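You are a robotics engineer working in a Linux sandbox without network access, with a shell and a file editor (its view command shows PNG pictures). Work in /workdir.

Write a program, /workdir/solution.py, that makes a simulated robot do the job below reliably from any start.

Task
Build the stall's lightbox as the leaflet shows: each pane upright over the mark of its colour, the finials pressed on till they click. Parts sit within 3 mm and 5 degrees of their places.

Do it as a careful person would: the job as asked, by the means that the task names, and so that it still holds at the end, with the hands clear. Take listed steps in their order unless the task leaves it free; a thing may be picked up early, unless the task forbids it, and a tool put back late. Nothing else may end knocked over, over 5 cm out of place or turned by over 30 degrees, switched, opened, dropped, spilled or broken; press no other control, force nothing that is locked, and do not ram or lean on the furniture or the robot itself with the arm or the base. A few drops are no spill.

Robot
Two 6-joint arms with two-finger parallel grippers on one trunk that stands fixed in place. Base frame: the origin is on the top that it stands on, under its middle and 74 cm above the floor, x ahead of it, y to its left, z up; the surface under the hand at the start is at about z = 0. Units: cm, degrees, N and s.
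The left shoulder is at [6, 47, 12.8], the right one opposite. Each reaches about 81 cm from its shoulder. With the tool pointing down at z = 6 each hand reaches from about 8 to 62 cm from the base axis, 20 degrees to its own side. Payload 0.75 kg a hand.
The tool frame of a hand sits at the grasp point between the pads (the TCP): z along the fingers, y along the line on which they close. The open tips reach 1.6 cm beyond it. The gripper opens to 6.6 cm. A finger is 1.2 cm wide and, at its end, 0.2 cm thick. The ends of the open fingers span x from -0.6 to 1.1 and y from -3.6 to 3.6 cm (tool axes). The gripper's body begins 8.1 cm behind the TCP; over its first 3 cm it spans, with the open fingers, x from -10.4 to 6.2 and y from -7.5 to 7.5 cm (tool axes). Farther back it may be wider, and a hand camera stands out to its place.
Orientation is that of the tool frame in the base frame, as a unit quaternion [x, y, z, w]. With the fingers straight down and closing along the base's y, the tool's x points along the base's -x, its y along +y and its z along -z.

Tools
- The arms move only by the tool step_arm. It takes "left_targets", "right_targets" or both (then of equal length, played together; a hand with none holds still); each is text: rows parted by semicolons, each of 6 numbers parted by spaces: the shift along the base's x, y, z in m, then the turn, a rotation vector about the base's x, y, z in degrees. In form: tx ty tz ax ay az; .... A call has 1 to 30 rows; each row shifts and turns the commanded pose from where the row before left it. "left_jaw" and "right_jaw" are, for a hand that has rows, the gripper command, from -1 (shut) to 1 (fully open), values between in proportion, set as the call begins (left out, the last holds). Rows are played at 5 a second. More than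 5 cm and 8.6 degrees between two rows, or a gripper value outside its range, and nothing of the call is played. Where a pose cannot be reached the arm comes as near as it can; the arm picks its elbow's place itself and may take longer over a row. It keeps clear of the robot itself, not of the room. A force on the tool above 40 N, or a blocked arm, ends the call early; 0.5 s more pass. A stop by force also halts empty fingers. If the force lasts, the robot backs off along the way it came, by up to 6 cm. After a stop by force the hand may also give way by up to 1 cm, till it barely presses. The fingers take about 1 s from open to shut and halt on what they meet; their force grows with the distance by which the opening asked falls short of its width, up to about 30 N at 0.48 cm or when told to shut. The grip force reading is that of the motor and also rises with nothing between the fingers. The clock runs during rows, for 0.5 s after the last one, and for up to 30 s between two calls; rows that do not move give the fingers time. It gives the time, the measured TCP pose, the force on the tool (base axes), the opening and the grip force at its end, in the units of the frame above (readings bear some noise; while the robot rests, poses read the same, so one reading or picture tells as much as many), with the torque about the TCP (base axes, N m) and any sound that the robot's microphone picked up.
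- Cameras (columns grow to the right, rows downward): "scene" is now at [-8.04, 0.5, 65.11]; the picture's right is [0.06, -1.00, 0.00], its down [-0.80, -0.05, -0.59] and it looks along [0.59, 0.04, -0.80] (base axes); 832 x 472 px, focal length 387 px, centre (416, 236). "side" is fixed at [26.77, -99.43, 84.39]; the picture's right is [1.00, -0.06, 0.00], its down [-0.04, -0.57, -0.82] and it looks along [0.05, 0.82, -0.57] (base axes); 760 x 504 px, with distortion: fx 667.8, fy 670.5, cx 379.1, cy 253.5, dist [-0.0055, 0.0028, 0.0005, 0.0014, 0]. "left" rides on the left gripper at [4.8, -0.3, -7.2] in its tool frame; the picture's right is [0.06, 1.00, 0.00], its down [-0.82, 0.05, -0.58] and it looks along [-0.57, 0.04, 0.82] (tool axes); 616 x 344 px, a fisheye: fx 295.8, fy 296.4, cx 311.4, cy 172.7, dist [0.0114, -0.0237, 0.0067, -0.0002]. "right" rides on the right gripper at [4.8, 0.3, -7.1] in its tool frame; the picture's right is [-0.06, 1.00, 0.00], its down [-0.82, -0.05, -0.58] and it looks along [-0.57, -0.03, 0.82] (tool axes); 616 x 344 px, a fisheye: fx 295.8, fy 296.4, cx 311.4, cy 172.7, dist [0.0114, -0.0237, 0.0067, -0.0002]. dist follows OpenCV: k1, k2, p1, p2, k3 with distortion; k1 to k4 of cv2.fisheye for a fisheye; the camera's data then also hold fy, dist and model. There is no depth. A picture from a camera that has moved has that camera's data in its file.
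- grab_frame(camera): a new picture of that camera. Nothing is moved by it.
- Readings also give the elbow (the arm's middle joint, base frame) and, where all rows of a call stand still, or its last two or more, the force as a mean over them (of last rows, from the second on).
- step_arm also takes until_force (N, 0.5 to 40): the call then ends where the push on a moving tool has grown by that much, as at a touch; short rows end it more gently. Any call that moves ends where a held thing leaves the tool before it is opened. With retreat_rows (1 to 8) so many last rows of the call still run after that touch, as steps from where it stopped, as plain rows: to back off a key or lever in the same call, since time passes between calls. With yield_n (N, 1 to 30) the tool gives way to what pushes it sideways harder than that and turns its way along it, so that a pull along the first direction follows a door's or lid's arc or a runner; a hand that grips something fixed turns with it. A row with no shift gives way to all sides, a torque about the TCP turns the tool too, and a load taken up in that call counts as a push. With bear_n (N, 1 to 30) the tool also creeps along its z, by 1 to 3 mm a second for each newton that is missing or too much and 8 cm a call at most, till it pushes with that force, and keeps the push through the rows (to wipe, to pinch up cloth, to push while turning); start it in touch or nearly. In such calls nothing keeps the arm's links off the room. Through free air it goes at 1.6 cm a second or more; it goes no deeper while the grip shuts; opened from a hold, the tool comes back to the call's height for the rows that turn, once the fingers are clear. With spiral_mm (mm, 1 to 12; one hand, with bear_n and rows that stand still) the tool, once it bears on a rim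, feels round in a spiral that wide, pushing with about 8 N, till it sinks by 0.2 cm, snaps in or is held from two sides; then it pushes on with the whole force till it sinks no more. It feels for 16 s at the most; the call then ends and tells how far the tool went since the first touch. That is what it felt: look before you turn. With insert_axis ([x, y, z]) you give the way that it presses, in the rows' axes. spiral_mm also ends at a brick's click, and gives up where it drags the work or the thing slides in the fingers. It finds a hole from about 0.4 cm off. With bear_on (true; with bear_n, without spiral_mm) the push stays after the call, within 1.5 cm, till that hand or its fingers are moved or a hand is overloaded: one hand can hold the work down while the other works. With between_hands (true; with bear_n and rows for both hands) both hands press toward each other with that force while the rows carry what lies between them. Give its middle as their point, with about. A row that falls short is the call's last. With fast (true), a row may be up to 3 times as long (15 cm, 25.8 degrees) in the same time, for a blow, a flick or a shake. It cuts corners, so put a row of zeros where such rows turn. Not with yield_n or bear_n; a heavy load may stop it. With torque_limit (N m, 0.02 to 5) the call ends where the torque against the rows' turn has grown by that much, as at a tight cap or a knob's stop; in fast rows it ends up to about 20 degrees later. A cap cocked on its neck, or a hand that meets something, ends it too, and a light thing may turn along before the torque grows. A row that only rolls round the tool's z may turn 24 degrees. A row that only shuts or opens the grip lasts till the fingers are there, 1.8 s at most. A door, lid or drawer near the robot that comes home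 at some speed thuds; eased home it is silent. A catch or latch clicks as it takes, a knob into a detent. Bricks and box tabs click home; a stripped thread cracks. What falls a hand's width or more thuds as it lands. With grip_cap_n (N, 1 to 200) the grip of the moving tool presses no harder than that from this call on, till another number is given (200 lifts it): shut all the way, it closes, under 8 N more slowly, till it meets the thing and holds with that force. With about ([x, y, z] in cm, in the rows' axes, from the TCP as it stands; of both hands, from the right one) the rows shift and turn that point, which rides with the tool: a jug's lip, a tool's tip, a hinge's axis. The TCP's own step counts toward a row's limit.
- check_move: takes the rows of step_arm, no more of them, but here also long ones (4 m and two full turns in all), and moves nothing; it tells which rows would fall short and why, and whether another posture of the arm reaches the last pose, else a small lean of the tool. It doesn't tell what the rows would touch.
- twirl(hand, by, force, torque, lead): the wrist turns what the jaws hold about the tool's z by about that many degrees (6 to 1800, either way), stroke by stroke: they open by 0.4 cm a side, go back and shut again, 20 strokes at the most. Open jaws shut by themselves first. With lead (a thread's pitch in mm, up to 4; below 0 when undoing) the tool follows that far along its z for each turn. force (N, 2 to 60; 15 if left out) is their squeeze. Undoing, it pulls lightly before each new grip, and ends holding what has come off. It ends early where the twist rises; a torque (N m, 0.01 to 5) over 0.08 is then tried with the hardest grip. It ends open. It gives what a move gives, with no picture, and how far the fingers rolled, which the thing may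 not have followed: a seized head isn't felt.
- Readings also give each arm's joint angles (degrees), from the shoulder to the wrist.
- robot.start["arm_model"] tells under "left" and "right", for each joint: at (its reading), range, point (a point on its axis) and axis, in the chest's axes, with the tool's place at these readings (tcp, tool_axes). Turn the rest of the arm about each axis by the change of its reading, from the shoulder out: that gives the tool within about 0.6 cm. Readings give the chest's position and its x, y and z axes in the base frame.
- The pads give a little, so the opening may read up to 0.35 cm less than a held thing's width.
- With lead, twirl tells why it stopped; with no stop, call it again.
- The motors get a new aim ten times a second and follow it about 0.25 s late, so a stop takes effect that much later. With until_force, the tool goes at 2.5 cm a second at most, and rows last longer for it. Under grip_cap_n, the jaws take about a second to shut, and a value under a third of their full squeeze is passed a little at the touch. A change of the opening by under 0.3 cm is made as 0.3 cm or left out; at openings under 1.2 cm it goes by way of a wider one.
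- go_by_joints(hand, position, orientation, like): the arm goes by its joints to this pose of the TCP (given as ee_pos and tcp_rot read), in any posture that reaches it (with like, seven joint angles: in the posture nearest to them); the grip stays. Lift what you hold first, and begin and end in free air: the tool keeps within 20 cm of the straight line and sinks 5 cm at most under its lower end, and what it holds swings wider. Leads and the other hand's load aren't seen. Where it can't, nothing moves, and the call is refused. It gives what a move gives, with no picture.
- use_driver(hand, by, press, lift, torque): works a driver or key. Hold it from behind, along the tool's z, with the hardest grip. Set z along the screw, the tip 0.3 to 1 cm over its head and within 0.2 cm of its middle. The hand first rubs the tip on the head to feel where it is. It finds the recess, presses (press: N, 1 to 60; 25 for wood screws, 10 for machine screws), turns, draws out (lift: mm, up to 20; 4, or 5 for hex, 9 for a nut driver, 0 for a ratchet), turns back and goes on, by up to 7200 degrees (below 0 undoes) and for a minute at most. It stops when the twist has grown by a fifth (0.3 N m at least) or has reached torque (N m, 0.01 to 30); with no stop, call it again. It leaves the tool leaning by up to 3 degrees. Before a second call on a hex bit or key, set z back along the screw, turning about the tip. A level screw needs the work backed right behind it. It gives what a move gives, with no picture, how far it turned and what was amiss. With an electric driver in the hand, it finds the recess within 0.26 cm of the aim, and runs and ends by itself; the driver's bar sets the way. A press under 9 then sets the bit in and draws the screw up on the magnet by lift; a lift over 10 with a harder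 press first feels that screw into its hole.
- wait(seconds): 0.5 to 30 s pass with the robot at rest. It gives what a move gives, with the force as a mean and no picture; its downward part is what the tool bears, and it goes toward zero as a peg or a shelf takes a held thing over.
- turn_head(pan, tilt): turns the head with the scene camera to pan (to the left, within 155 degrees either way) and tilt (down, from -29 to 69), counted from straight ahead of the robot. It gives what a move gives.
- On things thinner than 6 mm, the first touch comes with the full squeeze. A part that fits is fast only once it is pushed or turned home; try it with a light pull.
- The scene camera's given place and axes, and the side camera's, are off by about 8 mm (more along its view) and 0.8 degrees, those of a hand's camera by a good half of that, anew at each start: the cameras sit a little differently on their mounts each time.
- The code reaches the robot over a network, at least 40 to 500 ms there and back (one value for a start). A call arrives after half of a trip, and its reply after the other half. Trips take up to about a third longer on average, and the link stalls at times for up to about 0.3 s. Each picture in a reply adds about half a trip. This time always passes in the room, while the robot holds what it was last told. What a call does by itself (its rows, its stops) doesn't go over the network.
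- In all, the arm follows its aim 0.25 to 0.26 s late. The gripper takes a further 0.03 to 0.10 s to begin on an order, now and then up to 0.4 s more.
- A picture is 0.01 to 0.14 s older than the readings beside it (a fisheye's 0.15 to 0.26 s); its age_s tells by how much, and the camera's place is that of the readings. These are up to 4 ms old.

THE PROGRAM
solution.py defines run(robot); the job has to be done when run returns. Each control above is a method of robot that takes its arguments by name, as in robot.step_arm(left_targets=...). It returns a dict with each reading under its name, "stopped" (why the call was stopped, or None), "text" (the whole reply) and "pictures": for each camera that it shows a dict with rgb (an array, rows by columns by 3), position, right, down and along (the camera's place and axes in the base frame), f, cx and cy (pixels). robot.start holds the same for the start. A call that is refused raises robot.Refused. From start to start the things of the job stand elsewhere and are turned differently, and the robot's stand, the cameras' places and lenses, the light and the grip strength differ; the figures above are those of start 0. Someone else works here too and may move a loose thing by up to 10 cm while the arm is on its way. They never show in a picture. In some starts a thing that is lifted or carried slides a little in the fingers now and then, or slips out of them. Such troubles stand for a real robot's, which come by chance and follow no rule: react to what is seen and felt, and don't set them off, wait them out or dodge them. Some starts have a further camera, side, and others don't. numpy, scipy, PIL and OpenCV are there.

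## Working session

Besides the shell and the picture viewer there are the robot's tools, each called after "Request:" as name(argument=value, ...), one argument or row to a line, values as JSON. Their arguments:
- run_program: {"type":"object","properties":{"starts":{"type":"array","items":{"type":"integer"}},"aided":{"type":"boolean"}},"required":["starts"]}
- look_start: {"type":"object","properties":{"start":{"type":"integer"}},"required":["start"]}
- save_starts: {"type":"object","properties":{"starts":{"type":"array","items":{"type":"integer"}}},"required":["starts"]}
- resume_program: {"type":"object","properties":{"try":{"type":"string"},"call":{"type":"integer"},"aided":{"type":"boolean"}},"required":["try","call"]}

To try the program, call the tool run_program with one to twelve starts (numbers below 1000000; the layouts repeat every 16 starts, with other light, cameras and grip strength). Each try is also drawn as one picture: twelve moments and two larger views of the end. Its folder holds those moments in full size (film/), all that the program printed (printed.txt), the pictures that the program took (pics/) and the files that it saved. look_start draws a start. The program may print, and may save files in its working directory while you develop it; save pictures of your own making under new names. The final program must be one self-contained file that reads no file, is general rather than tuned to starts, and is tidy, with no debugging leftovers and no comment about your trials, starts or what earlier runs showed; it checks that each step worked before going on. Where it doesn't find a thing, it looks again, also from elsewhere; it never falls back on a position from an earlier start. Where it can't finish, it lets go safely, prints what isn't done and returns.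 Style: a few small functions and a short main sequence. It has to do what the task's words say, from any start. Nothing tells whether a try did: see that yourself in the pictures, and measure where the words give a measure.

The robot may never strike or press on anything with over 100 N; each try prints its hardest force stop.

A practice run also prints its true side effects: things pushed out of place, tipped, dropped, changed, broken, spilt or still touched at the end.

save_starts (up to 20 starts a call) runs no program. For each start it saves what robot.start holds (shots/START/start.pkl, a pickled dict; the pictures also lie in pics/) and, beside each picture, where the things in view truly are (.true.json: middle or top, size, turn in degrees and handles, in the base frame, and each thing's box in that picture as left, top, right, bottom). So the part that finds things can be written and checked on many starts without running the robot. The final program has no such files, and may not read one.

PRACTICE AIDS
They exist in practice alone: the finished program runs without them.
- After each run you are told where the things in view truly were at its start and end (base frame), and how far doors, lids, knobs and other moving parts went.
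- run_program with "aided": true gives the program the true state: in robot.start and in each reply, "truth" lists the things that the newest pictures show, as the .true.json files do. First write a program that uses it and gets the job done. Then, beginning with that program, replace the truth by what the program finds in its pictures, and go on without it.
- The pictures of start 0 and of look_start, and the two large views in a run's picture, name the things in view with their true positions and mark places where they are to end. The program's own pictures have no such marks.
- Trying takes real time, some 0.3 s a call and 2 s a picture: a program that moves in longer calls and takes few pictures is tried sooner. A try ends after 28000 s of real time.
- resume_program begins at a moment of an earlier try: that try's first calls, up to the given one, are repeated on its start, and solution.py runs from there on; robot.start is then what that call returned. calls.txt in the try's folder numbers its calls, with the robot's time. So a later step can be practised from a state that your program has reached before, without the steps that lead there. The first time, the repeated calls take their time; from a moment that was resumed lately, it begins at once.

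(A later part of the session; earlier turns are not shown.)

```bash
cd /workdir && ls -la src dev | head -100 && wc -l src/*.py && cat dev/mk.sh
```

```text
dev:
total 336
drwxr-xr-x  2 agent agent  4096 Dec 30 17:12 .
drwxr-xr-x 10 agent agent  4096 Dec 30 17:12 ..
-rw-r--r--  1 agent agent  1811 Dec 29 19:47 base0.py
-rw-r--r--  1 agent agent  2691 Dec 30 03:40 base1.py
-rw-r--r--  1 agent agent 68180 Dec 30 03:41 cal.pkl
-rw-r--r--  1 agent agent  1699 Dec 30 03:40 cam0.py
-rw-r--r--  1 agent agent  5725 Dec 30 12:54 dbg.py
-rw-r--r--  1 agent agent   848 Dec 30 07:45 draw.py
-rw-r--r--  1 agent agent  1973 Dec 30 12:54 dry.py
-rw-r--r--  1 agent agent   299 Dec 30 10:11 e10.py
-rw-r--r--  1 agent agent   931 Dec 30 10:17 e11.py
-rw-r--r--  1 agent agent  1168 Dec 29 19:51 e2.py
-rw-r--r--  1 agent agent  3853 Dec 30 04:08 e3.py
-rw-r--r--  1 agent agent  1945 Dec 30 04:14 e4.py
-rw-r--r--  1 agent agent  1568 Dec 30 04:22 e5.py
-rw-r--r--  1 agent agent  2371 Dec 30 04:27 e6.py
-rw-r--r--  1 agent agent  1930 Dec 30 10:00 e7.py
-rw-r--r--  1 agent agent   990 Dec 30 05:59 e8.py
-rw-r--r--  1 agent agent  1573 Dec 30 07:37 e9.py
-rw-r--r--  1 agent agent  2609 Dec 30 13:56 full.py
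-rw-r--r--  1 agent agent   374 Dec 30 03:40 guard.py
-rw-r--r--  1 agent agent  1616 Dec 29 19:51 kin.py
-rw-r--r--  1 agent agent  2949 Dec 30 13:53 lib.py
-rwxr-xr-x  1 agent agent   160 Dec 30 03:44 mk.sh
-rw-r--r--  1 agent agent  1155 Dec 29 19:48 mont.py
-rw-r--r--  1 agent agent  3890 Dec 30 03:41 pl0.py
-rw-r--r--  1 agent agent   717 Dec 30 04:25 plot.py
-rw-r--r--  1 agent agent   975 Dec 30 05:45 refit.py
-rw-r--r--  1 agent agent   942 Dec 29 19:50 t1.py
-rw-r--r--  1 agent agent   775 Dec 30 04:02 t10.py
-rw-r--r--  1 agent agent  2231 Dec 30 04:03 t11.py
-rw-r--r--  1 agent agent   534 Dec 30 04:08 t12.py
-rw-r--r--  1 agent agent   541 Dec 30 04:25 t13.py
-rw-r--r--  1 agent agent   932 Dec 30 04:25 t14.py
-rw-r--r--  1 agent agent  1247 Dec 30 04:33 t15.py
-rw-r--r--  1 agent agent  1628 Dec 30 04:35 t16.py
-rw-r--r--  1 agent agent  1100 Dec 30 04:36 t17.py
-rw-r--r--  1 agent agent  1171 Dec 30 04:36 t18.py
-rw-r--r--  1 agent agent   856 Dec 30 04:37 t19.py
-rw-r--r--  1 agent agent   720 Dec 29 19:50 t2.py
-rw-r--r--  1 agent agent   846 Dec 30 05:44 t20.py
-rw-r--r--  1 agent agent   790 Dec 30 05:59 t21.py
-rw-r--r--  1 agent agent  2318 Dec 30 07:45 t22.py
-rw-r--r--  1 agent agent   907 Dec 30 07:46 t23.py
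-rw-r--r--  1 agent agent   813 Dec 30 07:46 t24.py
-rw-r--r--  1 agent agent  1577 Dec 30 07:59 t25.py
-rw-r--r--  1 agent agent  1122 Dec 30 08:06 t26.py
-rw-r--r--  1 agent agent  1058 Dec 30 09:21 t27.py
-rw-r--r--  1 agent agent   965 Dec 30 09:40 t28.py
-rw-r--r--  1 agent agent  1075 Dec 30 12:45 t29.py
-rw-r--r--  1 agent agent   795 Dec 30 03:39 t3.py
-rw-r--r--  1 agent agent   284 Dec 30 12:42 t30.py
-rw-r--r--  1 agent agent   755 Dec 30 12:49 t31.py
-rw-r--r--  1 agent agent  1449 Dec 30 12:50 t32.py
-rw-r--r--  1 agent agent   308 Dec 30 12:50 t33.py
-rw-r--r--  1 agent agent   499 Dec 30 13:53 t34.py
-rw-r--r--  1 agent agent  1176 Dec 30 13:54 t35.py
-rw-r--r--  1 agent agent   977 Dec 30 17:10 t36.py
-rw-r--r--  1 agent agent   645 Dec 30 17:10 t37.py
-rw-r--r--  1 agent agent  1946 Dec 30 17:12 t38.py
-rw-r--r--  1 agent agent   440 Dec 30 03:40 t4.py
-rw-r--r--  1 agent agent   909 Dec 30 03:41 t5.py
-rw-r--r--  1 agent agent  2074 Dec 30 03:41 t6.py
-rw-r--r--  1 agent agent  2107 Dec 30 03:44 t7.py
-rw-r--r--  1 agent agent   828 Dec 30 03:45 t8.py
-rw-r--r--  1 agent agent  1535 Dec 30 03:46 t9.py
-rw-r--r--  1 agent agent  1748 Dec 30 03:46 t9b.py

src:
total 108
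drwxr-xr-x  2 agent agent  4096 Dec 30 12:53 .
drwxr-xr-x 10 agent agent  4096 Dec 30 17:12 ..
-rw-r--r--  1 agent agent  2876 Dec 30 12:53 a_geom.py
-rw-r--r--  1 agent agent  9812 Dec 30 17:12 b_arm.py
-rw-r--r--  1 agent agent  3897 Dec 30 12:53 c_parts.py
-rw-r--r--  1 agent agent 18282 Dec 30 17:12 d_vision.py
-rw-r--r--  1 agent agent  9576 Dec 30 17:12 e_bench.py
-rw-r--r--  1 agent agent 14898 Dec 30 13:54 f_survey.py
-rw-r--r--  1 agent agent  9494 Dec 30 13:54 g_plan.py
-rw-r--r--  1 agent agent 14635 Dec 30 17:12 h_handle.py
-rw-r--r--  1 agent agent  3389 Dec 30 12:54 i_main.py
   93 src/a_geom.py
  183 src/b_arm.py
   87 src/c_parts.py
  351 src/d_vision.py
  190 src/e_bench.py
  303 src/f_survey.py
  157 src/g_plan.py
  335 src/h_handle.py
   89 src/i_main.py
 1788 total
#!/bin/bash
# mk.sh [dev files...]: solution.py = sources + practice-only files
cd /workdir; cat src/*.py "$@" > solution.py; python3 -m py_compile solution.py
```

```bash
cd /workdir && cat src/a_geom.py src/b_arm.py
```

```text
"""Builds the stall lightbox: candle, posts, panes, roof, finials.

Units are cm and degrees. Poses are 4x4 matrices in the plinth's frame: its origin is on the
table under the plinth's middle, its axes run along the plinth's sides. The plinth also serves
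as the target on which both arms and their cameras are calibrated.
"""
import collections
import contextlib
import copy
import functools
import itertools

import cv2
import numpy as np
from scipy.ndimage import gaussian_filter1d
from scipy.optimize import least_squares
from scipy.spatial.distance import cdist
from scipy.spatial.transform import Rotation

X, Y, Z = np.eye(3)
inv, norm = np.linalg.inv, np.linalg.norm


class Trouble(Exception):
    """A step did not work out."""


# ---------------------------------------------------------------- geometry

def shift(x=0.0, y=0.0, z=0.0):
    T = np.eye(4)
    T[:3, 3] = x, y, z
    return T


def turn(axis, degrees):
    """Turn about axis 0, 1 or 2; an array of angles gives an array of poses."""
    a = np.radians(degrees)
    T = np.zeros(np.shape(a) + (4, 4)) + np.eye(4)
    i, j = (axis + 1) % 3, (axis + 2) % 3
    T[..., i, i] = T[..., j, j] = np.cos(a)
    T[..., j, i], T[..., i, j] = np.sin(a), -np.sin(a)
    return T


def nudge(v):
    """Pose from a shift and a rotation vector in degrees; rows of them give an array of poses."""
    v = np.array(v, float)
    T = np.zeros(v.shape[:-1] + (4, 4)) + np.eye(4)
    T[..., :3, :3], T[..., :3, 3] = Rotation.from_rotvec(v[..., 3:], degrees=True).as_matrix(), v[..., :3]
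    return T


def unnudge(T):
    return np.r_[T[:3, 3], Rotation.from_matrix(T[:3, :3]).as_rotvec(degrees=True)]


def gap_between(A, B):
    """Shift and turn, in the outer axes, that take pose A to pose B."""
    return np.r_[B[:3, 3] - A[:3, 3], unnudge(B @ inv(A))[3:]]


def moved(T, v):
    """Pose T shifted, and turned about its own origin, in the outer axes."""
    return shift(*T[:3, 3]) @ nudge(v) @ shift(*-T[:3, 3]) @ T


def apply(T, points):
    """Points moved by a pose, or by each of an array of poses."""
    return np.asarray(points, float) @ np.swapaxes(T[..., :3, :3], -1, -2) + (T[:3, 3] if T.ndim == 2 else T[:, None, :3, 3])


def unit(v):
    return v / (norm(v, axis=-1, keepdims=True) + 1e-12)


def angle(a, b):
    return np.degrees(np.arccos(np.clip(unit(a) @ unit(b), -1, 1)))


def heading(v):
    return np.degrees(np.arctan2(v[1], v[0]))


def box_distance(points, boxes):
    """Distances of points (..., 3) from boxes, each a pose and three half sizes: (..., boxes)."""
    T = np.array([b[0] for b in boxes])
    local = (points @ np.hstack(T[:, :3, :3])).reshape(points.shape[:-1] + (-1, 3))
    out = np.abs(local - np.einsum('bi,bij->bj', T[:, :3, 3], T[:, :3, :3])) - [b[1] for b in boxes]
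    return norm(np.maximum(out, 0), axis=-1) + np.minimum(out.max(-1), 0)


DOWN = turn(1, 180)


# ---------------------------------------------------------------- the arms

SIDES = {'left': 1, 'right': -1}
SHOULDER = (6.0, 47.0, 12.8)
CRANK, UPPER_ARM, FOREARM, HAND = 5.955, 30.0, 30.0, 20.0
JOINT_RANGE = np.array([[-100, 120], [-70, 66], [22, 165], [-165, 165], [16, 121], [-168, 168]])
# By how many degrees each joint lags behind its aim.
FRICTION = np.array([0.33, 0.68, 0.45, 0.2, 0.12, 0.28])
OPEN, PAD = 6.6, 0.35
# Spheres (x, y, z, radius) in the tool frame: rail, motor and wrist, camera, bracket.
HAND_BALLS = np.array([[x, y, -9.9, 1.9] for x in (-1.3, 1.3) for y in (-5.7, -3, 0, 3, 5.7)]
                      + [[0, 0, z, 3.8] for z in (-13, -16.5, -20)]
                      + [[5.2, 0, -8.2, 1.7], [3.6, 0, -10.5, 1.5], [-4.5, 0, -12.5, 2.4]]
                      + [[-7.9, y, z, 2.6] for y in (-0.8, 0.8) for z in (-10.7, -12.6)])
# The same for one finger, with y counted from its pad.
FINGER_BALLS = np.array([[0, 0.15, 1.1, 0.5], [0, 0.3, 0.3, 0.6], [0.3, 0.5, -0.8, 0.7], [-0.3, 0.5, -0.8, 0.7],
                         [0.6, 0.8, -2.2, 0.9], [-0.6, 0.8, -2.2, 0.9], [1.1, 1.2, -4, 1.2],
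                         [-1.1, 1.2, -4, 1.2], [1.3, 1.6, -6.4, 1.7], [-1.3, 1.6, -6.4, 1.7]]) + [PAD, 0, 0, 0]
# How far joint zeros, the camera's mount and the arm's foot may be off.
CALIBRATION_SPREAD = np.r_[1.2, 1, 1, 2.5, 1.5, 1.5, [0.5] * 3, [0.5] * 3, 2, 1.5, 0.2, 0.3, 0.3, 1]


def links(side, q):
    """Poses of the shoulder, the elbow and the tool in the base frame, for one or many postures."""
    q = np.moveaxis(np.asarray(q, float), -1, 0)
    shoulder = shift(SHOULDER[0], side * SHOULDER[1], SHOULDER[2]) @ turn(2, -side * q[0]) @ turn(1, q[1])
    elbow = shoulder @ shift(CRANK, 0, UPPER_ARM) @ turn(1, q[2])
    wrist = elbow @ shift(z=FOREARM) @ turn(2, -side * q[3]) @ turn(1, q[4]) @ turn(2, -side * q[5])
    return shoulder, elbow, wrist @ shift(z=HAND)


def joints(side, T):
    """The elbow-up postures for tool poses in the base frame; NaN where they are out of reach."""
    w = T[..., :3, 3] - HAND * T[..., :3, 2] - np.multiply(SHOULDER, (1, side, 1))
    x, y, z = np.moveaxis(w, -1, 0)
    upper, kink = np.hypot(CRANK, UPPER_ARM), np.arctan2(CRANK, UPPER_ARM)
    cos = (x * x + y * y + z * z - upper ** 2 - FOREARM ** 2) / (2 * upper * FOREARM)
    bend = np.arccos(np.where(np.abs(cos) <= 1, cos, np.nan))
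    swing = np.arctan2(y, x)
    lean = np.arctan2(np.hypot(x, y), z) - np.arctan2(FOREARM * np.sin(bend), upper + FOREARM * cos)
    W = turn(1, -np.degrees(lean + bend)) @ turn(2, -np.degrees(swing)) @ T
    return np.degrees(np.stack([-side * swing, lean - kink, bend + kink, -side * np.arctan2(W[..., 1, 2], W[..., 0, 2]),
                                np.arccos(np.clip(W[..., 2, 2], -1, 1)),
                                -side * np.arctan2(W[..., 2, 1], -W[..., 2, 0])], -1))


def slack(q):
    """Degrees left to the nearest joint limit; those of a nearly straight elbow give little reach and count less.

    The wrist also has to keep off the axis round which the shoulder swings.
    """
    spare = np.minimum((q - JOINT_RANGE[:, 0]) * [1, 1, 0.3, 1, 1, 1], JOINT_RANGE[:, 1] - q)
    lean, bend = np.radians(q[..., 1]), np.radians(q[..., 2])
    off_axis = UPPER_ARM * np.sin(lean) + CRANK * np.cos(lean) + FOREARM * np.sin(lean + bend)
    return np.nan_to_num(np.minimum(spare.min(-1), 2 * (off_axis - 8)), nan=-99)


def read_pose(reply, name):
    T = shift(*reply[name + '_ee_pos'])
    T[:3, :3] = Rotation.from_quat(reply[name + '_tcp_rot']).as_matrix()
    return T


def camera_pose(picture):
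    T = shift(*picture['position'])
    T[:3, :3] = Rotation.from_matrix(np.column_stack([picture[k] for k in ('right', 'down', 'along')])).as_matrix()
    return T


def hand_balls(gap):
    finger = FINGER_BALLS + [0, gap / 2, 0, 0]
    return np.vstack([finger, finger * [1, -1, 1, 1], HAND_BALLS])


class Arm:
    """One arm: its calibrated kinematics, its commanded and measured joints, and what it holds."""

    def __init__(self, robot, name):
        self.robot, self.name, self.side = robot, name, SIDES[name]
        self.held, self.grip, self.open_view, self.partner = None, None, None, None
        self.at_work, self.clicks = False, 0
        self.read(robot.start)
        self.aim, self.bias, self.base = self.q, np.zeros(6), np.eye(4)
        self.nominal_mount = inv(read_pose(robot.start, name)) @ camera_pose(robot.start['pictures'][name])
        self.error = np.zeros(18)
        self.sightings, self.finger_sightings = [], []

    def read(self, reply):
        told = np.array(reply[self.name + '_joint angles'])[[0, 1, 3, 4, 5, 6]]
        fine = joints(self.side, read_pose(reply, self.name))
        self.q = fine if np.abs(fine - told).max() < 1 else told
        self.gap = reply[self.name + '_finger_gap']
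        self.force = np.array(reply[self.name + '_force'])
        self.clicks += any(sound in reply['text'].partition('heard')[2] for sound in ('snap', 'click'))
        if self.held:
            self.held.pose = self.tool() @ self.grip

    def foot(self, error=None):
        return nudge((self.error if error is None else error)[12:]) @ self.base

    def mount(self, error=None):
        return self.nominal_mount @ nudge((self.error if error is None else error)[6:12])

    def tool(self, q=None, error=None):
        q, error = self.q if q is None else q, self.error if error is None else error
        return self.foot(error) @ links(self.side, q + error[:6])[2]

    def posture(self, T):
        return joints(self.side, inv(self.foot()) @ T) - self.error[:6]

    def balls(self, q, gap=None, load=None):
        """Centres (postures, n, 3) and radii (n) of spheres that cover the arm and a load."""
        hand = np.vstack([hand_balls(self.gap if gap is None else gap)] + ([] if load is None else [load]))
        sets = (np.array([[1.5, 0, z, 4.5] for z in (10, 17, 24, 30)]),
                np.array([[0, 0, z, 3.8] for z in (0, 5, 10, 15, 20, 25)]), hand)
        poses = links(self.side, np.atleast_2d(q) + self.error[:6])
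        centres = [apply(self.foot() @ T, b[:, :3]) for T, b in zip(poses, sets)]
        return np.concatenate(centres, 1), np.vstack(sets)[:, 3]

    def play(self, postures, opening=None, **options):
        """Sends postures as rows, one after the other."""
        if (slack(np.array(postures)) < -3).any():
            raise Trouble('a pose is out of the %s arm\'s reach' % self.name)
        lead_in = np.linspace(self.aim, postures[0], int(np.abs(postures[0] - self.aim).sum() / 4) + 1, endpoint=False)
        plan = np.vstack([lead_in, postures])
        poses = links(self.side, plan)[2]
        rows = [' '.join('%.7f' % v for v in gap_between(a, b) / [100, 100, 100, 1, 1, 1])
                for a, b in zip(poses, poses[1:])]
        if opening is not None:
            options[self.name + '_jaw'] = float(np.clip(2 * opening / OPEN - 1, -1, 1))
        for i in range(0, len(rows), 30):
            try:
                reply = self.robot.step_arm(**{self.name + '_targets': '; '.join(rows[i:i + 30])}, **options)
            except self.robot.Refused as refusal:
                self.aim = plan[i]
                raise Trouble('a move was refused: %s' % refusal)
            self.read(reply)
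            self.partner.read(reply)
            if reply['stopped'] or np.abs(self.q - plan[min(i + 30, len(rows))]).max() > 3 and 'out of reach' in reply['text']:
                self.aim = self.q
                raise Trouble('the %s arm was stopped: %s' % (self.name, reply['stopped'] or 'out of reach'))
        self.aim = np.array(postures[-1], float)

    def follow(self, corners, speed=1.0, **options):
        """Moves through postures along straight lines in joint space, easing in and out."""
        corners = np.vstack([self.aim, corners])
        dense = np.vstack([np.linspace(a, b, 40, endpoint=False) for a, b in zip(corners, corners[1:])] + [corners[-1]])
        T = links(self.side, dense)[2]
        turned = np.degrees(norm(np.diff(T[:, :3, :3], axis=0), axis=(1, 2))) / np.sqrt(2)
        cost = np.max([norm(np.diff(T[:, :3, 3], axis=0), axis=1) / 3.5, turned / 6.4,
                       np.abs(np.diff(dense, axis=0)).max(1) / 9], axis=0)
        way = np.r_[0, np.cumsum(cost + 1e-9)] / speed
        steps = np.r_[0.5, np.ones(max(0, int(np.ceil(way[-1] - 1)))), 0.5]
        marks = np.cumsum(steps) / steps.sum() * way[-1]
        self.play(np.column_stack([np.interp(marks, way, column) for column in dense.T]), **options)
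        self.bias = self.aim - self.q - 0.7 * FRICTION * np.clip((corners[-1] - corners[-2]) / 2, -1, 1)

    def creep(self, T, learn=0.6, **options):
        """Moves the tool along a straight line, leading each joint by its friction.

        In free air, `learn` is the share of the miss at the end that corrects later moves.
        """
        start = self.tool()
        v = gap_between(start, T)
        rows = int(np.ceil(max(2, norm(v[:3]) / 0.8 + 1.5, norm(v[3:]) / 3)))
        shares = np.linspace(0, 1, rows + 1)
        path = self.posture(np.array([moved(start, v * s) for s in shares + 0.3 * shares * (1 - shares)]))
        way = np.clip(np.diff(path, axis=0) * rows / 0.12, -1, 1)
        self.play(path[1:] + self.bias + FRICTION * way, **options)
        self.bias = self.bias + learn * np.clip(path[-1] - self.q, -1, 1)

    def settle(self, T, held=np.eye(4), within=0.07):
        """Creeps till the tool, or a point that rides with it, stands over its goal."""
        for _ in range(4):
            self.creep(T)
            miss = gap_between(self.tool() @ held, T @ held)
            if norm(miss[:3] * [1, 1, 0.5]) < within:
                return

    def jaws(self, opening):
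        self.play([self.aim] * int(2 + abs(opening - self.gap)), opening)
```

```bash
cd /workdir && cat src/c_parts.py
```

```text
# ---------------------------------------------------------------- the kit

BOARD_TOP, PLINTH_TOP = 0.8, 3.9
BOARD_HALF, PLINTH_HALF, PITCH = (16.0, 40.0), 7.4, 5.45
TENON, POST_BODY, PIN, ROOF_PLATE = 1.6, 12.6, 1.9, 0.6
PANE_SIZE = (0.4, 10.0, 12.5)
EAVES = PLINTH_TOP + POST_BODY
COLOURS = ('pink', 'yellow', 'orange', 'green')
WIDTH = {'candle': 3.8, 'post': 1.8, 'pane': 0.4, 'roof': 2.05, 'finial': 1.7}


def block(x, y, z0, z1, at=(0, 0)):
    """A box with half sizes x and y that reaches from z0 to z1."""
    return shift(at[0], at[1], (z0 + z1) / 2), np.array([x, y, (z1 - z0) / 2])


# A part's origin is the middle of its foot, with z up when it is in place.
BLOCKS = {
    'candle': [block(1.8, 1.8, 0, 4.6), block(0.5, 0.5, 4.6, 6.7)],
    'post': [block(0.9, 0.9, TENON, TENON + POST_BODY), block(0.57, 0.57, 0, TENON),
             block(0.3, 0.3, TENON + POST_BODY, TENON + POST_BODY + PIN)],
    'pane': [block(PANE_SIZE[0] / 2, PANE_SIZE[1] / 2, 0, PANE_SIZE[2])],
    'roof': [block(7.5, 7.5, 0, ROOF_PLATE), block(3.8, 3.8, ROOF_PLATE, 1.6), block(2.2, 2.2, 1.6, 3.0),
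             block(0.9, 0.9, 3.0, 5.4)],
    'finial': [block(0.8, 0.8, 0, 2.6)],
}


def cuboid(box):
    return apply(box[0], np.array(list(itertools.product((-1, 1), repeat=3))) * box[1])


def lathe(*profile):
    """Vertices of a round solid from pairs of radius and height."""
    return np.vstack([(turn(2, np.arange(20) * 18.0) @ [r, 0, z, 1])[:, :3] for r, z in profile])


# The convex solids whose outlines are looked for, with their paint.
SOLIDS = {
    'candle': [(lathe((1.9, 0), (1.9, 4.5)), 'wax'), (lathe((0.3, 4.7), (0.57, 5.3), (0.47, 5.9), (0.08, 6.7)), 'flame')],
    'post': [(cuboid(BLOCKS['post'][0]), 'wood'), (cuboid(BLOCKS['post'][1]), 'wood'),
             (lathe((0.35, 14.2), (0.35, 15.75), (0.17, 16.1)), 'brass')],
    'pane': [(cuboid(BLOCKS['pane'][0]), None)],
    'roof': [(cuboid(BLOCKS['roof'][0]), 'red'), (lathe((1.03, 3.0), (1.03, 4.4), (0.7, 5.4)), 'brass')],
    'finial': [(lathe((0.85, 0), (0.85, 1.6), (0.55, 2.15), (0.12, 2.6)), 'brass')],
}


class Part:
    def __init__(self, kind, pose, colour=None):
        self.kind, self.pose, self.colour = kind, pose, colour
        self.placed, self.examined, self.origin = False, False, pose
        self.spread = np.r_[0.5, 0.5, 0.1, 1, 1, 3]

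    def edges(self, view):
        boxes = self.boxes()
        return [(*silhouette(view, self.pose, vertices), paint or self.colour, boxes[:k] + boxes[k + 1:])
                for k, (vertices, paint) in enumerate(SOLIDS[self.kind])]

    def __str__(self):
        return '%s %s' % (self.colour, self.kind) if self.kind == 'pane' else self.kind

    def boxes(self):
        return [(self.pose @ T, half) for T, half in BLOCKS[self.kind]]

    def balls(self, grip):
        """Spheres that cover the part, in the frame of a tool that holds it with that grip."""
        rows = []
        for T, half in BLOCKS[self.kind]:
            r = np.clip(half.min(), 0.7, 1.8)
            axes = [np.linspace(-1, 1, int(np.ceil(h / r / 1.2))) * (h - r) if h > 1.2 * r else [0] for h in half]
            rows += [np.r_[apply(grip @ T, p), r] for p in itertools.product(*axes)]
        return np.array(rows)


FLOOR = [block(100, 150, -10, 0), block(*BOARD_HALF, 0, BOARD_TOP)]
FURNITURE = [block(7.8, 7.8, 0, PLINTH_TOP),
             (shift(17, 0, 0) @ turn(1, 32) @ shift(3, 0, 16), np.array([3, 24, 16])),
             block(5, 150, 0, 120, (40, 0)), block(13, 11, 0, 9, (-2, -54))]
MAST = shift(0, 0, 0) @ turn(1, -9) @ shift(z=35), np.array([4, 4, 35])
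HOLDERS = {'post': block(1.25, 1.25, 0, 1.9), 'pane': block(0.9, 3.9, 0, 1.9)}
# Room that is kept free as long as it is not known where the parts stand.
UNKNOWN = block(BOARD_HALF[0], BOARD_HALF[1], 0, 17.2)
QUARTERS = turn(2, np.arange(4) * 90.0)
CORNERS = QUARTERS @ shift(-PITCH, -PITCH, PLINTH_TOP - TENON)
```

```bash
cd /workdir && cat src/d_vision.py
```

```text
# ---------------------------------------------------------------- seeing

# How far a colour may stray from a paint, and the paint's shades from shadow to gloss, relative to white.
PAINTS = {
    'red': (0.24, [(0.42, 0.05, 0.05), (0.82, 0.17, 0.15), (0.82, 0.48, 0.44)]),
    'brass': (0.2, [(0.3, 0.19, 0.04), (0.8, 0.57, 0.12), (1.1, 0.98, 0.45)]),
    'wax': (0.2, [(0.45, 0.4, 0.32), (1.14, 1.12, 1.06)]),
    'flame': (0.2, [(0.45, 0.33, 0.12), (0.85, 0.7, 0.33), (1.05, 0.98, 0.55)]),
    'wood': (0.12, [(0.06, 0.025, 0.015), (0.2, 0.09, 0.05), (0.42, 0.25, 0.17)]),
    'black': (0.15, [(0, 0, 0), (0.25, 0.25, 0.25)]),
    'pink': (0.15, [(0.35, 0.13, 0.12), (0.5, 0.27, 0.3), (0.95, 0.64, 0.76), (1.04, 0.84, 0.97)]),
    'yellow': (0.18, [(0.44, 0.3, 0.11), (0.62, 0.54, 0.26), (0.95, 0.88, 0.47), (1.1, 1.06, 0.72)]),
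    'orange': (0.18, [(0.42, 0.19, 0.04), (0.66, 0.38, 0.11), (0.97, 0.7, 0.24), (1.0, 0.8, 0.45), (1.12, 0.92, 0.44)]),
    'green': (0.2, [(0.22, 0.28, 0.07), (0.55, 0.76, 0.35), (0.86, 1.03, 0.64)]),
}


@functools.cache
def paint_table(paint):
    tolerance, shades = PAINTS[paint]
    colours = np.indices((64, 64, 64)).reshape(3, -1).T / 50
    shades = np.linspace(shades[:-1], shades[1:], 12).reshape(-1, 3)
    dim = np.eye(3) - 0.4 / 3
    stray = cdist(colours @ dim, shades @ dim).min(1)
    return np.float32(np.clip(1.15 - stray / tolerance, 0, 1)).reshape(64, 64, 64)


def likeness(rgb, paint):
    """How well white-balanced colours match a paint, from 0 to 1."""
    cell = np.clip(rgb * 50 + 0.5, 0, 63).astype(int)
    return paint_table(paint)[cell[..., 0], cell[..., 1], cell[..., 2]]


def sample(image, pixels):
    flat = np.float32(pixels).reshape(-1, 2)
    flat = np.pad(flat, ((0, -len(flat) % 1000 + 1000), (0, 0))).reshape(-1, 1000, 2)
    found = cv2.remap(image, flat, None, cv2.INTER_LINEAR, borderMode=cv2.BORDER_REPLICATE)
    return found.reshape((-1,) + image.shape[2:])[:pixels.size // 2].reshape(pixels.shape[:-1] + image.shape[2:])


class View:
    """A white-balanced picture with the pose of its camera."""

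    def __init__(self, picture, pose, spread, arm=None):
        rgb = np.float32(picture['rgb'])
        few = rgb[::4, ::4].reshape(-1, 3)
        self.rgb = rgb / np.median(few[few.min(1) >= np.percentile(few.min(1), 84)], axis=0)
        self.pose, self.spread, self.arm = pose, np.array(spread, float), arm
        self.focal = np.array([picture['f'], picture.get('fy', picture['f'])])
        self.centre = np.array([picture['cx'], picture['cy']])
        self.bend = np.r_[picture['dist'][3::-1], 1] if picture.get('model') == 'fisheye' else None
        self.balls, self.fingers = np.zeros((0, 4)), np.zeros(rgb.shape[:2], np.uint8)
        self.carried, self.maps = {}, {}

    def of(self, thing):
        """This view, its camera moved along with a thing that has been carried on since."""
        view = copy.copy(self)
        view.pose = self.carried.get(thing, np.eye(4)) @ self.pose
        return view

    def cover_fingers(self, mount, gap):
        """Marks where the camera's own fingers are in the picture."""
        corners = np.vstack([FINGERTIP, FINGER_REST]) + [0, gap / 2, 0]
        rim = np.linspace(corners, np.roll(corners, -1, axis=0), 5, axis=1).reshape(-1, 3)
        self.fingers = np.zeros_like(self.fingers)
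        for mirror in (1, -1):
            polygon = [np.int32(self.pixels(apply(self.pose @ inv(mount), rim * [1, mirror, 1])))]
            cv2.polylines(cv2.fillPoly(self.fingers, polygon, 1), polygon, True, 1, 7)

    @property
    def eye(self):
        return self.pose[:3, 3]

    def pixels(self, points):
        v = (points - self.eye) @ self.pose[:3, :3]
        if self.bend is None:
            return v[..., :2] / np.maximum(v[..., 2:], 1e-3) * self.focal + self.centre
        t = np.arctan2(norm(v[..., :2], axis=-1), v[..., 2])
        return unit(v[..., :2]) * (t * np.polyval(self.bend, np.minimum(t * t, 2)))[..., None] * self.focal + self.centre

    def rays(self, pixels):
        w = (np.asarray(pixels, float) - self.centre) / self.focal
        r = norm(w, axis=-1, keepdims=True)
        t = np.arctan(r) if self.bend is None else r
        for _ in range(0 if self.bend is None else 5):
            t = r / np.polyval(self.bend, t * t)
        return np.concatenate([unit(w) * np.sin(t), np.cos(t)], -1) @ self.pose[:3, :3].T

    def on_level(self, pixels, z):
        rays = self.rays(pixels)
        return self.eye + rays * (z - self.eye[2]) / np.minimum(rays[..., 2:], -1e-3)

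    def painted(self, paint, blur=0.0):
        """Where the picture shows a paint (without one, the picture itself), blurred by about so many pixels."""
        blur = 1.5 ** round(np.log(np.clip(blur, 0.2, 12)) / np.log(1.5))
        if (paint, 0) not in self.maps:
            self.maps[paint, 0] = likeness(self.rgb, paint) if paint else self.rgb
        if (paint, blur) not in self.maps:
            self.maps[paint, blur] = cv2.GaussianBlur(self.maps[paint, 0], (0, 0), blur)
        return self.maps[paint, blur]

    def frames(self, pixels):
        """Which pixels lie in the picture, beside the camera's own fingers."""
        inside = ((pixels > 5) & (pixels < np.array(self.rgb.shape[1::-1]) - 6)).all(-1)
        return inside & (sample(self.fingers, pixels) == 0) & ((self.bend is None) | (norm(pixels - self.centre, axis=-1) < 300))

    def shows(self, points, boxes=()):
        """Which points are in the picture and not behind an arm or a box."""
        return self.frames(self.pixels(points)) & ~hidden(self.eye, points, self.balls, boxes)


def hidden(eye, points, balls, boxes):
    """Which points lie behind a sphere or a box, as seen from the eye."""
    rays, ranges = unit(points - eye), norm(points - eye, axis=1)[:, None]
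    to_ball = balls[:, :3] - eye
    along = rays @ to_ball.T
    behind = ((along > 0) & (along < ranges + 0.3) & ((to_ball ** 2).sum(1) - along ** 2 < balls[:, 3] ** 2)).any(1)
    if not boxes:
        return behind
    T, half = np.array([b[0] for b in boxes]), np.array([b[1] for b in boxes]) - 0.04
    local = np.einsum('bi,bij->bj', eye - T[:, :3, 3], T[:, :3, :3])
    slope = 1 / ((rays @ np.hstack(T[:, :3, :3])).reshape(len(points), -1, 3) + 1e-9)
    near, far = (-half - local) * slope, (half - local) * slope
    enter, leave = np.minimum(near, far).max(2), np.maximum(near, far).min(2)
    return behind | ((enter < leave) & (enter > 0) & (enter < ranges - 0.1)).any(1)


def along_edges(view, pose, starts, ends, spacing=4.0):
    """Points about `spacing` pixels apart on edges, and the edges' directions there."""
    lengths = norm(view.pixels(apply(pose, ends)) - view.pixels(apply(pose, starts)), axis=1)
    reach = np.r_[0, np.cumsum(np.minimum(lengths, 400))]
    marks = np.arange(spacing / 2, reach[-1], spacing)
    i = np.searchsorted(reach, marks) - 1
    share = (marks - reach[i]) / (reach[i + 1] - reach[i])
    keep = (lengths[i] < 12) | (np.minimum(share, 1 - share) * lengths[i] > 2)
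    return (starts[i] + share[:, None] * (ends - starts)[i])[keep], unit(ends - starts)[i][keep]


def silhouette(view, pose, vertices):
    """Edges round a convex solid as the camera sees it, with the solid on their right in the picture."""
    v = apply(inv(view.pose) @ pose, vertices)
    ahead = unit(unit(v).mean(0))
    right = unit(np.cross(Y, ahead))
    flat = np.c_[v @ right, v @ np.cross(ahead, right)] / (v @ ahead)[:, None]
    hull = cv2.convexHull(np.float32(flat * 1000), returnPoints=False)[:, 0]
    return vertices[hull], vertices[np.roll(hull, -1)]


def normals_in(view, points, directions):
    """Pixels of edge points, and the normals there that point away from the edge's right."""
    pixels = view.pixels(points)
    tangents = unit(view.pixels(points + 0.02 * directions) - pixels)
    return pixels, tangents[:, ::-1] * [1, -1]


def outline(view, thing, others=()):
    """The thing's visible edges: (points in its own frame, directions, paint on their right) each."""
    found = []
    for starts, ends, paint, boxes in thing.edges(view):
        points, directions = along_edges(view, thing.pose, starts, ends)
        if len(points):
            seen = view.shows(apply(thing.pose, points), boxes + [b for o in others if o is not thing for b in o.boxes()])
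            if seen.any():
                found.append((points[seen], directions[seen], paint))
    return found


def trace(view, thing, others, reach):
    """Finds the thing's edges within `reach` pixels: points, pixels found, normals, and how many were sought."""
    found, sought = [(np.zeros((0, 3)), np.zeros((0, 2)), np.zeros((0, 2)))], 0
    steps = np.arange(-reach - 3, reach + 3.01, 0.5)
    for points, directions, paint in outline(view, thing, others):
        pixels, normals = normals_in(view, apply(thing.pose, points), directions @ thing.pose[:3, :3].T)
        line = pixels[:, None] + steps[:, None] * normals[:, None]
        profile = np.mean([sample(view.rgb, line + d * normals[:, None, ::-1] * [1, -1]) for d in (-1.3, 0, 1.3)], axis=0)
        # The lens blurs linear light, so an edge lies where that changes fastest.
        sharp, slope = (norm(gaussian_filter1d(p, 1.6, axis=1, order=1), axis=2) for p in (profile ** 2.2, profile))
        match = likeness(profile, paint)
        before, at, after = sharp[:, 4:-6], sharp[:, 5:-5], sharp[:, 6:-4]
        inside, outside = np.maximum(match[:, :-10], match[:, 1:-9]), np.minimum(match[:, 8:-2], match[:, 10:])
        step = inside - outside * (0.3 if paint == 'wax' else 1)
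        score = (at >= before) * (at > after) * step * np.minimum(slope[:, 5:-5] / 0.03, 1)
        rows, best = np.arange(len(points)), (score * (1 - 0.4 * (steps[5:-5] / reach) ** 2)).argmax(1)
        a, b, c = before[rows, best], at[rows, best], after[rows, best]
        offset = steps[5 + best] + 0.25 * (a - c) / np.minimum(a - 2 * b + c, -1e-9)
        good = score[rows, best] > 0.25
        found.append((points[good], (pixels + offset[:, None] * normals)[good], normals[good]))
        sought += len(points)
    return [np.vstack(column) for column in zip(*found)] + [sought]


def adjust(views, things, others=(), reaches=(6, 3, 2)):
    """Moves cameras and things, within their spreads, till the things' edges fit the pictures.

    Each gets `doubt`, the covariance of its pose; each thing also `fit`, the share of its edge
    points that lie on an edge in the pictures, and `support`, their number.
    """
    items = list(views) + list(things)
    begin = [item.pose for item in items]
    prior = [inv(np.diag(i.spread ** 2) if np.ndim(i.spread) == 1 else i.spread) for i in items]
    slots = {id(item): slice(6 * k, 6 * k + 6) for k, item in enumerate(items)}
    for reach in reaches:
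        traced = [(v, t, *trace(v.of(t), t, list(things) + list(others), reach)) for v in views for t in things]
        for _ in range(3):
            H, g = np.zeros((6 * len(items),) * 2), np.zeros(6 * len(items))
            for item, start, weight in zip(items, begin, prior):
                s = slots[id(item)]
                H[s, s], g[s] = weight, weight @ gap_between(item.pose, start)
            hits = {id(t): np.zeros(2) for t in things}
            for view, thing, points, targets, normals, sought in traced:
                P = apply(thing.pose, points)
                at = view.of(thing).pixels(P + np.vstack([np.zeros(3), np.eye(3) * 0.01])[:, None])
                miss = ((targets - at[0]) * normals).sum(1)
                slope = ((at[1:] - at[0]) * normals).sum(2).T / 0.01
                J = np.zeros((len(P), len(g)))
                for item, sign in ((thing, 1), (view, -1)):
                    J[:, slots[id(item)]] = sign * np.c_[slope, np.radians(np.cross(P - item.pose[:3, 3], slope))]
                weight = 2.5 / (1 + len(P) / 80) / (1 + (miss / (0.3 * reach)) ** 2)
                # An outline may also look evenly swollen or shrunk by a fraction of a pixel.
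                swell, firmness = J.T @ weight, weight.sum() + 10
                H += J.T @ (J * weight[:, None]) - np.outer(swell, swell) / firmness
                g += J.T @ (miss * weight) - swell * (miss @ weight) / firmness
                hits[id(thing)] += (np.abs(miss) < 1.3).sum(), sought
            step = np.linalg.solve(H, g)
            for item in items:
                item.pose = moved(item.pose, step[slots[id(item)]])
    covariance = inv(H)
    for item in items:
        item.doubt = covariance[slots[id(item)], slots[id(item)]]
    for thing in things:
        thing.support, thing.fit = hits[id(thing)][0], hits[id(thing)][0] / max(1, hits[id(thing)][1])


def contrast(views, thing, others, poses, depth):
    """For poses near its own, how much more the thing's paint shows just inside its edges than just outside."""
    total, count = np.zeros(len(poses)), 1e-9
    for view in (v.of(thing) for v in views):
        for points, directions, paint in outline(view, thing, others):
            step = len(points) // 40 + 1
            rays = points[::step] - apply(inv(thing.pose), view.eye)
            out = depth * unit(np.cross(directions[::step], rays))
            blur = 0.5 * depth * view.focal[0] / norm(rays, axis=1).mean()
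            pixels = view.pixels(apply(poses, np.vstack([points[::step] - out, points[::step] + out])))
            inside, outside = np.split(sample(view.painted(paint, blur), pixels), 2, axis=1)
            if paint == 'wax':
                # Wax is nearly as white as the board, so any change of shade counts.
                change = norm(np.subtract(*np.split(sample(view.painted(None, blur), pixels), 2, axis=1)), axis=2)
                outside = outside * np.exp(-change / 0.25)
            total, count = total + step * (inside - outside).sum(1), count + step * len(rays)
    return total / count


def search(views, thing, others, ways, depths=(0.7, 0.4, 0.2)):
    """Moves a thing to where it stands out best; `ways` are rows of shift and turn, each a likely move."""
    start, best, random = thing.pose, np.zeros((1, len(ways))), np.random.default_rng(0)
    for k, depth in enumerate(depths):
        cloud = np.vstack([best, random.choice(best, 500) + random.normal(size=(500, len(ways))) * 0.4 ** k])
        poses = moved(start, cloud @ ways)
        score = contrast(views, thing, others, poses, depth) - 0.012 * (cloud ** 2).sum(1)
        best, thing.pose = cloud[np.argsort(-score)[:8]], poses[score.argmax()]
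    return score.max()


def grid(step, *extents):
    """Shifts a step apart, up to these extents along x, y and z."""
    return np.array(list(itertools.product(*[np.arange(-int(e / step), int(e / step) + 1) * step for e in extents])))


def square(half_x, half_y, z, T=np.eye(4), inward=True):
    """Edges of a level rectangle; seen from above, its inside (or else its outside) is on their right."""
    corners = apply(T, [[half_x, half_y, z], [half_x, -half_y, z], [-half_x, -half_y, z], [-half_x, half_y, z]])
    corners = corners if inward else corners[::-1]
    return corners, np.roll(corners, -1, axis=0)


class Plinth:
    """The plinth as a target: the edges of its colour marks, its sockets and its far corners."""
    pose, spread = np.eye(4), np.full(6, 1e-4)

    def boxes(self):
        return [block(PLINTH_HALF, PLINTH_HALF, 0, PLINTH_TOP)]

    def edges(self, view):
        pieces = []
        for Q in turn(2, np.arange(4) * 90.0):
            far = apply(inv(self.pose @ Q), view.eye)[0] < 5
            starts, ends = square(0.545, 3.57, PLINTH_TOP, Q @ shift(6.59), False)
            pieces += [(starts[[0, 1, 3]], ends[[0, 1, 3]]) if far else (starts, ends),
                       square(0.66, 0.66, PLINTH_TOP, Q @ shift(PITCH, PITCH), False)]
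            if far:
                rim = apply(Q, [[PLINTH_HALF, y, PLINTH_TOP] for y in (PLINTH_HALF, 4, -4, -PLINTH_HALF)])
                pieces.append((rim[::2], rim[1::2]))
        return [(*map(np.vstack, zip(*pieces)), 'red', [])]


class Building(Plinth):
    """The plinth and the parts that are on it, as one target; only posts and roof add edges to it."""

    def __init__(self, parts):
        self.parts = parts

    def boxes(self, *but):
        return super().boxes() + [box for part in self.parts if part not in but for box in part.boxes()]

    def edges(self, view):
        pieces = [(*edge[:3], self.boxes()[1:]) for edge in super().edges(view)]
        for part in (part for part in self.parts if part.kind in ('post', 'roof')):
            around = self.boxes(part)
            pieces += [(apply(part.pose, starts), apply(part.pose, ends), paint, boxes + around)
                       for starts, ends, paint, boxes in part.edges(view)]
        return pieces


# The outline of a fingertip as its own camera sees it, in the tool frame, with y counted from the pad.
FINGERTIP = np.array([[1.32, 0.81, -0.31], [0.89, 0.0, 1.71], [-0.1, -0.04, 1.63], [-0.86, 0.12, -1.01]])
FINGER_REST = np.array([[-2.6, 0.3, -7], [-1, 7, -7.5], [3.6, 7, -5], [2.8, 3.4, -2.4], [1.9, 1.8, -2.3]])


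class Fingertips:
    spread = np.r_[[0.8] * 3, [0.5] * 3]

    def __init__(self, pose, gap):
        self.pose, self.gap = pose, gap

    def boxes(self):
        return []

    def edges(self, view):
        line = FINGERTIP + [0, self.gap / 2, 0]
        other = line[::-1] * [1, -1, 1]
        return [(np.vstack([line[1:], other[1:]]), np.vstack([line[:-1], other[:-1]]), 'black', [])]


def pose_miss(predicted, seen, doubt):
    return np.linalg.solve(np.linalg.cholesky(doubt), gap_between(predicted, seen))


def calibrate(arm):
    """Fits the arm's joint zeros, camera mount and foot to all that its camera has seen."""
    play = np.diag(np.r_[[0.1] * 3, [0.25] * 3] ** 2)

    def misses(error):
        mount = arm.mount(error)
        cameras = arm.tool(np.array([q for q, _, _ in arm.sightings]), error) @ mount
        return np.concatenate([error / CALIBRATION_SPREAD]
                              + [pose_miss(T, seen, doubt + play) for T, (_, seen, doubt) in zip(cameras, arm.sightings)]
                              + [pose_miss(inv(mount), seen, doubt + play / 25) for seen, doubt in arm.finger_sightings])

    arm.error = least_squares(misses, arm.error, loss='soft_l1', f_scale=2, max_nfev=25).x
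```

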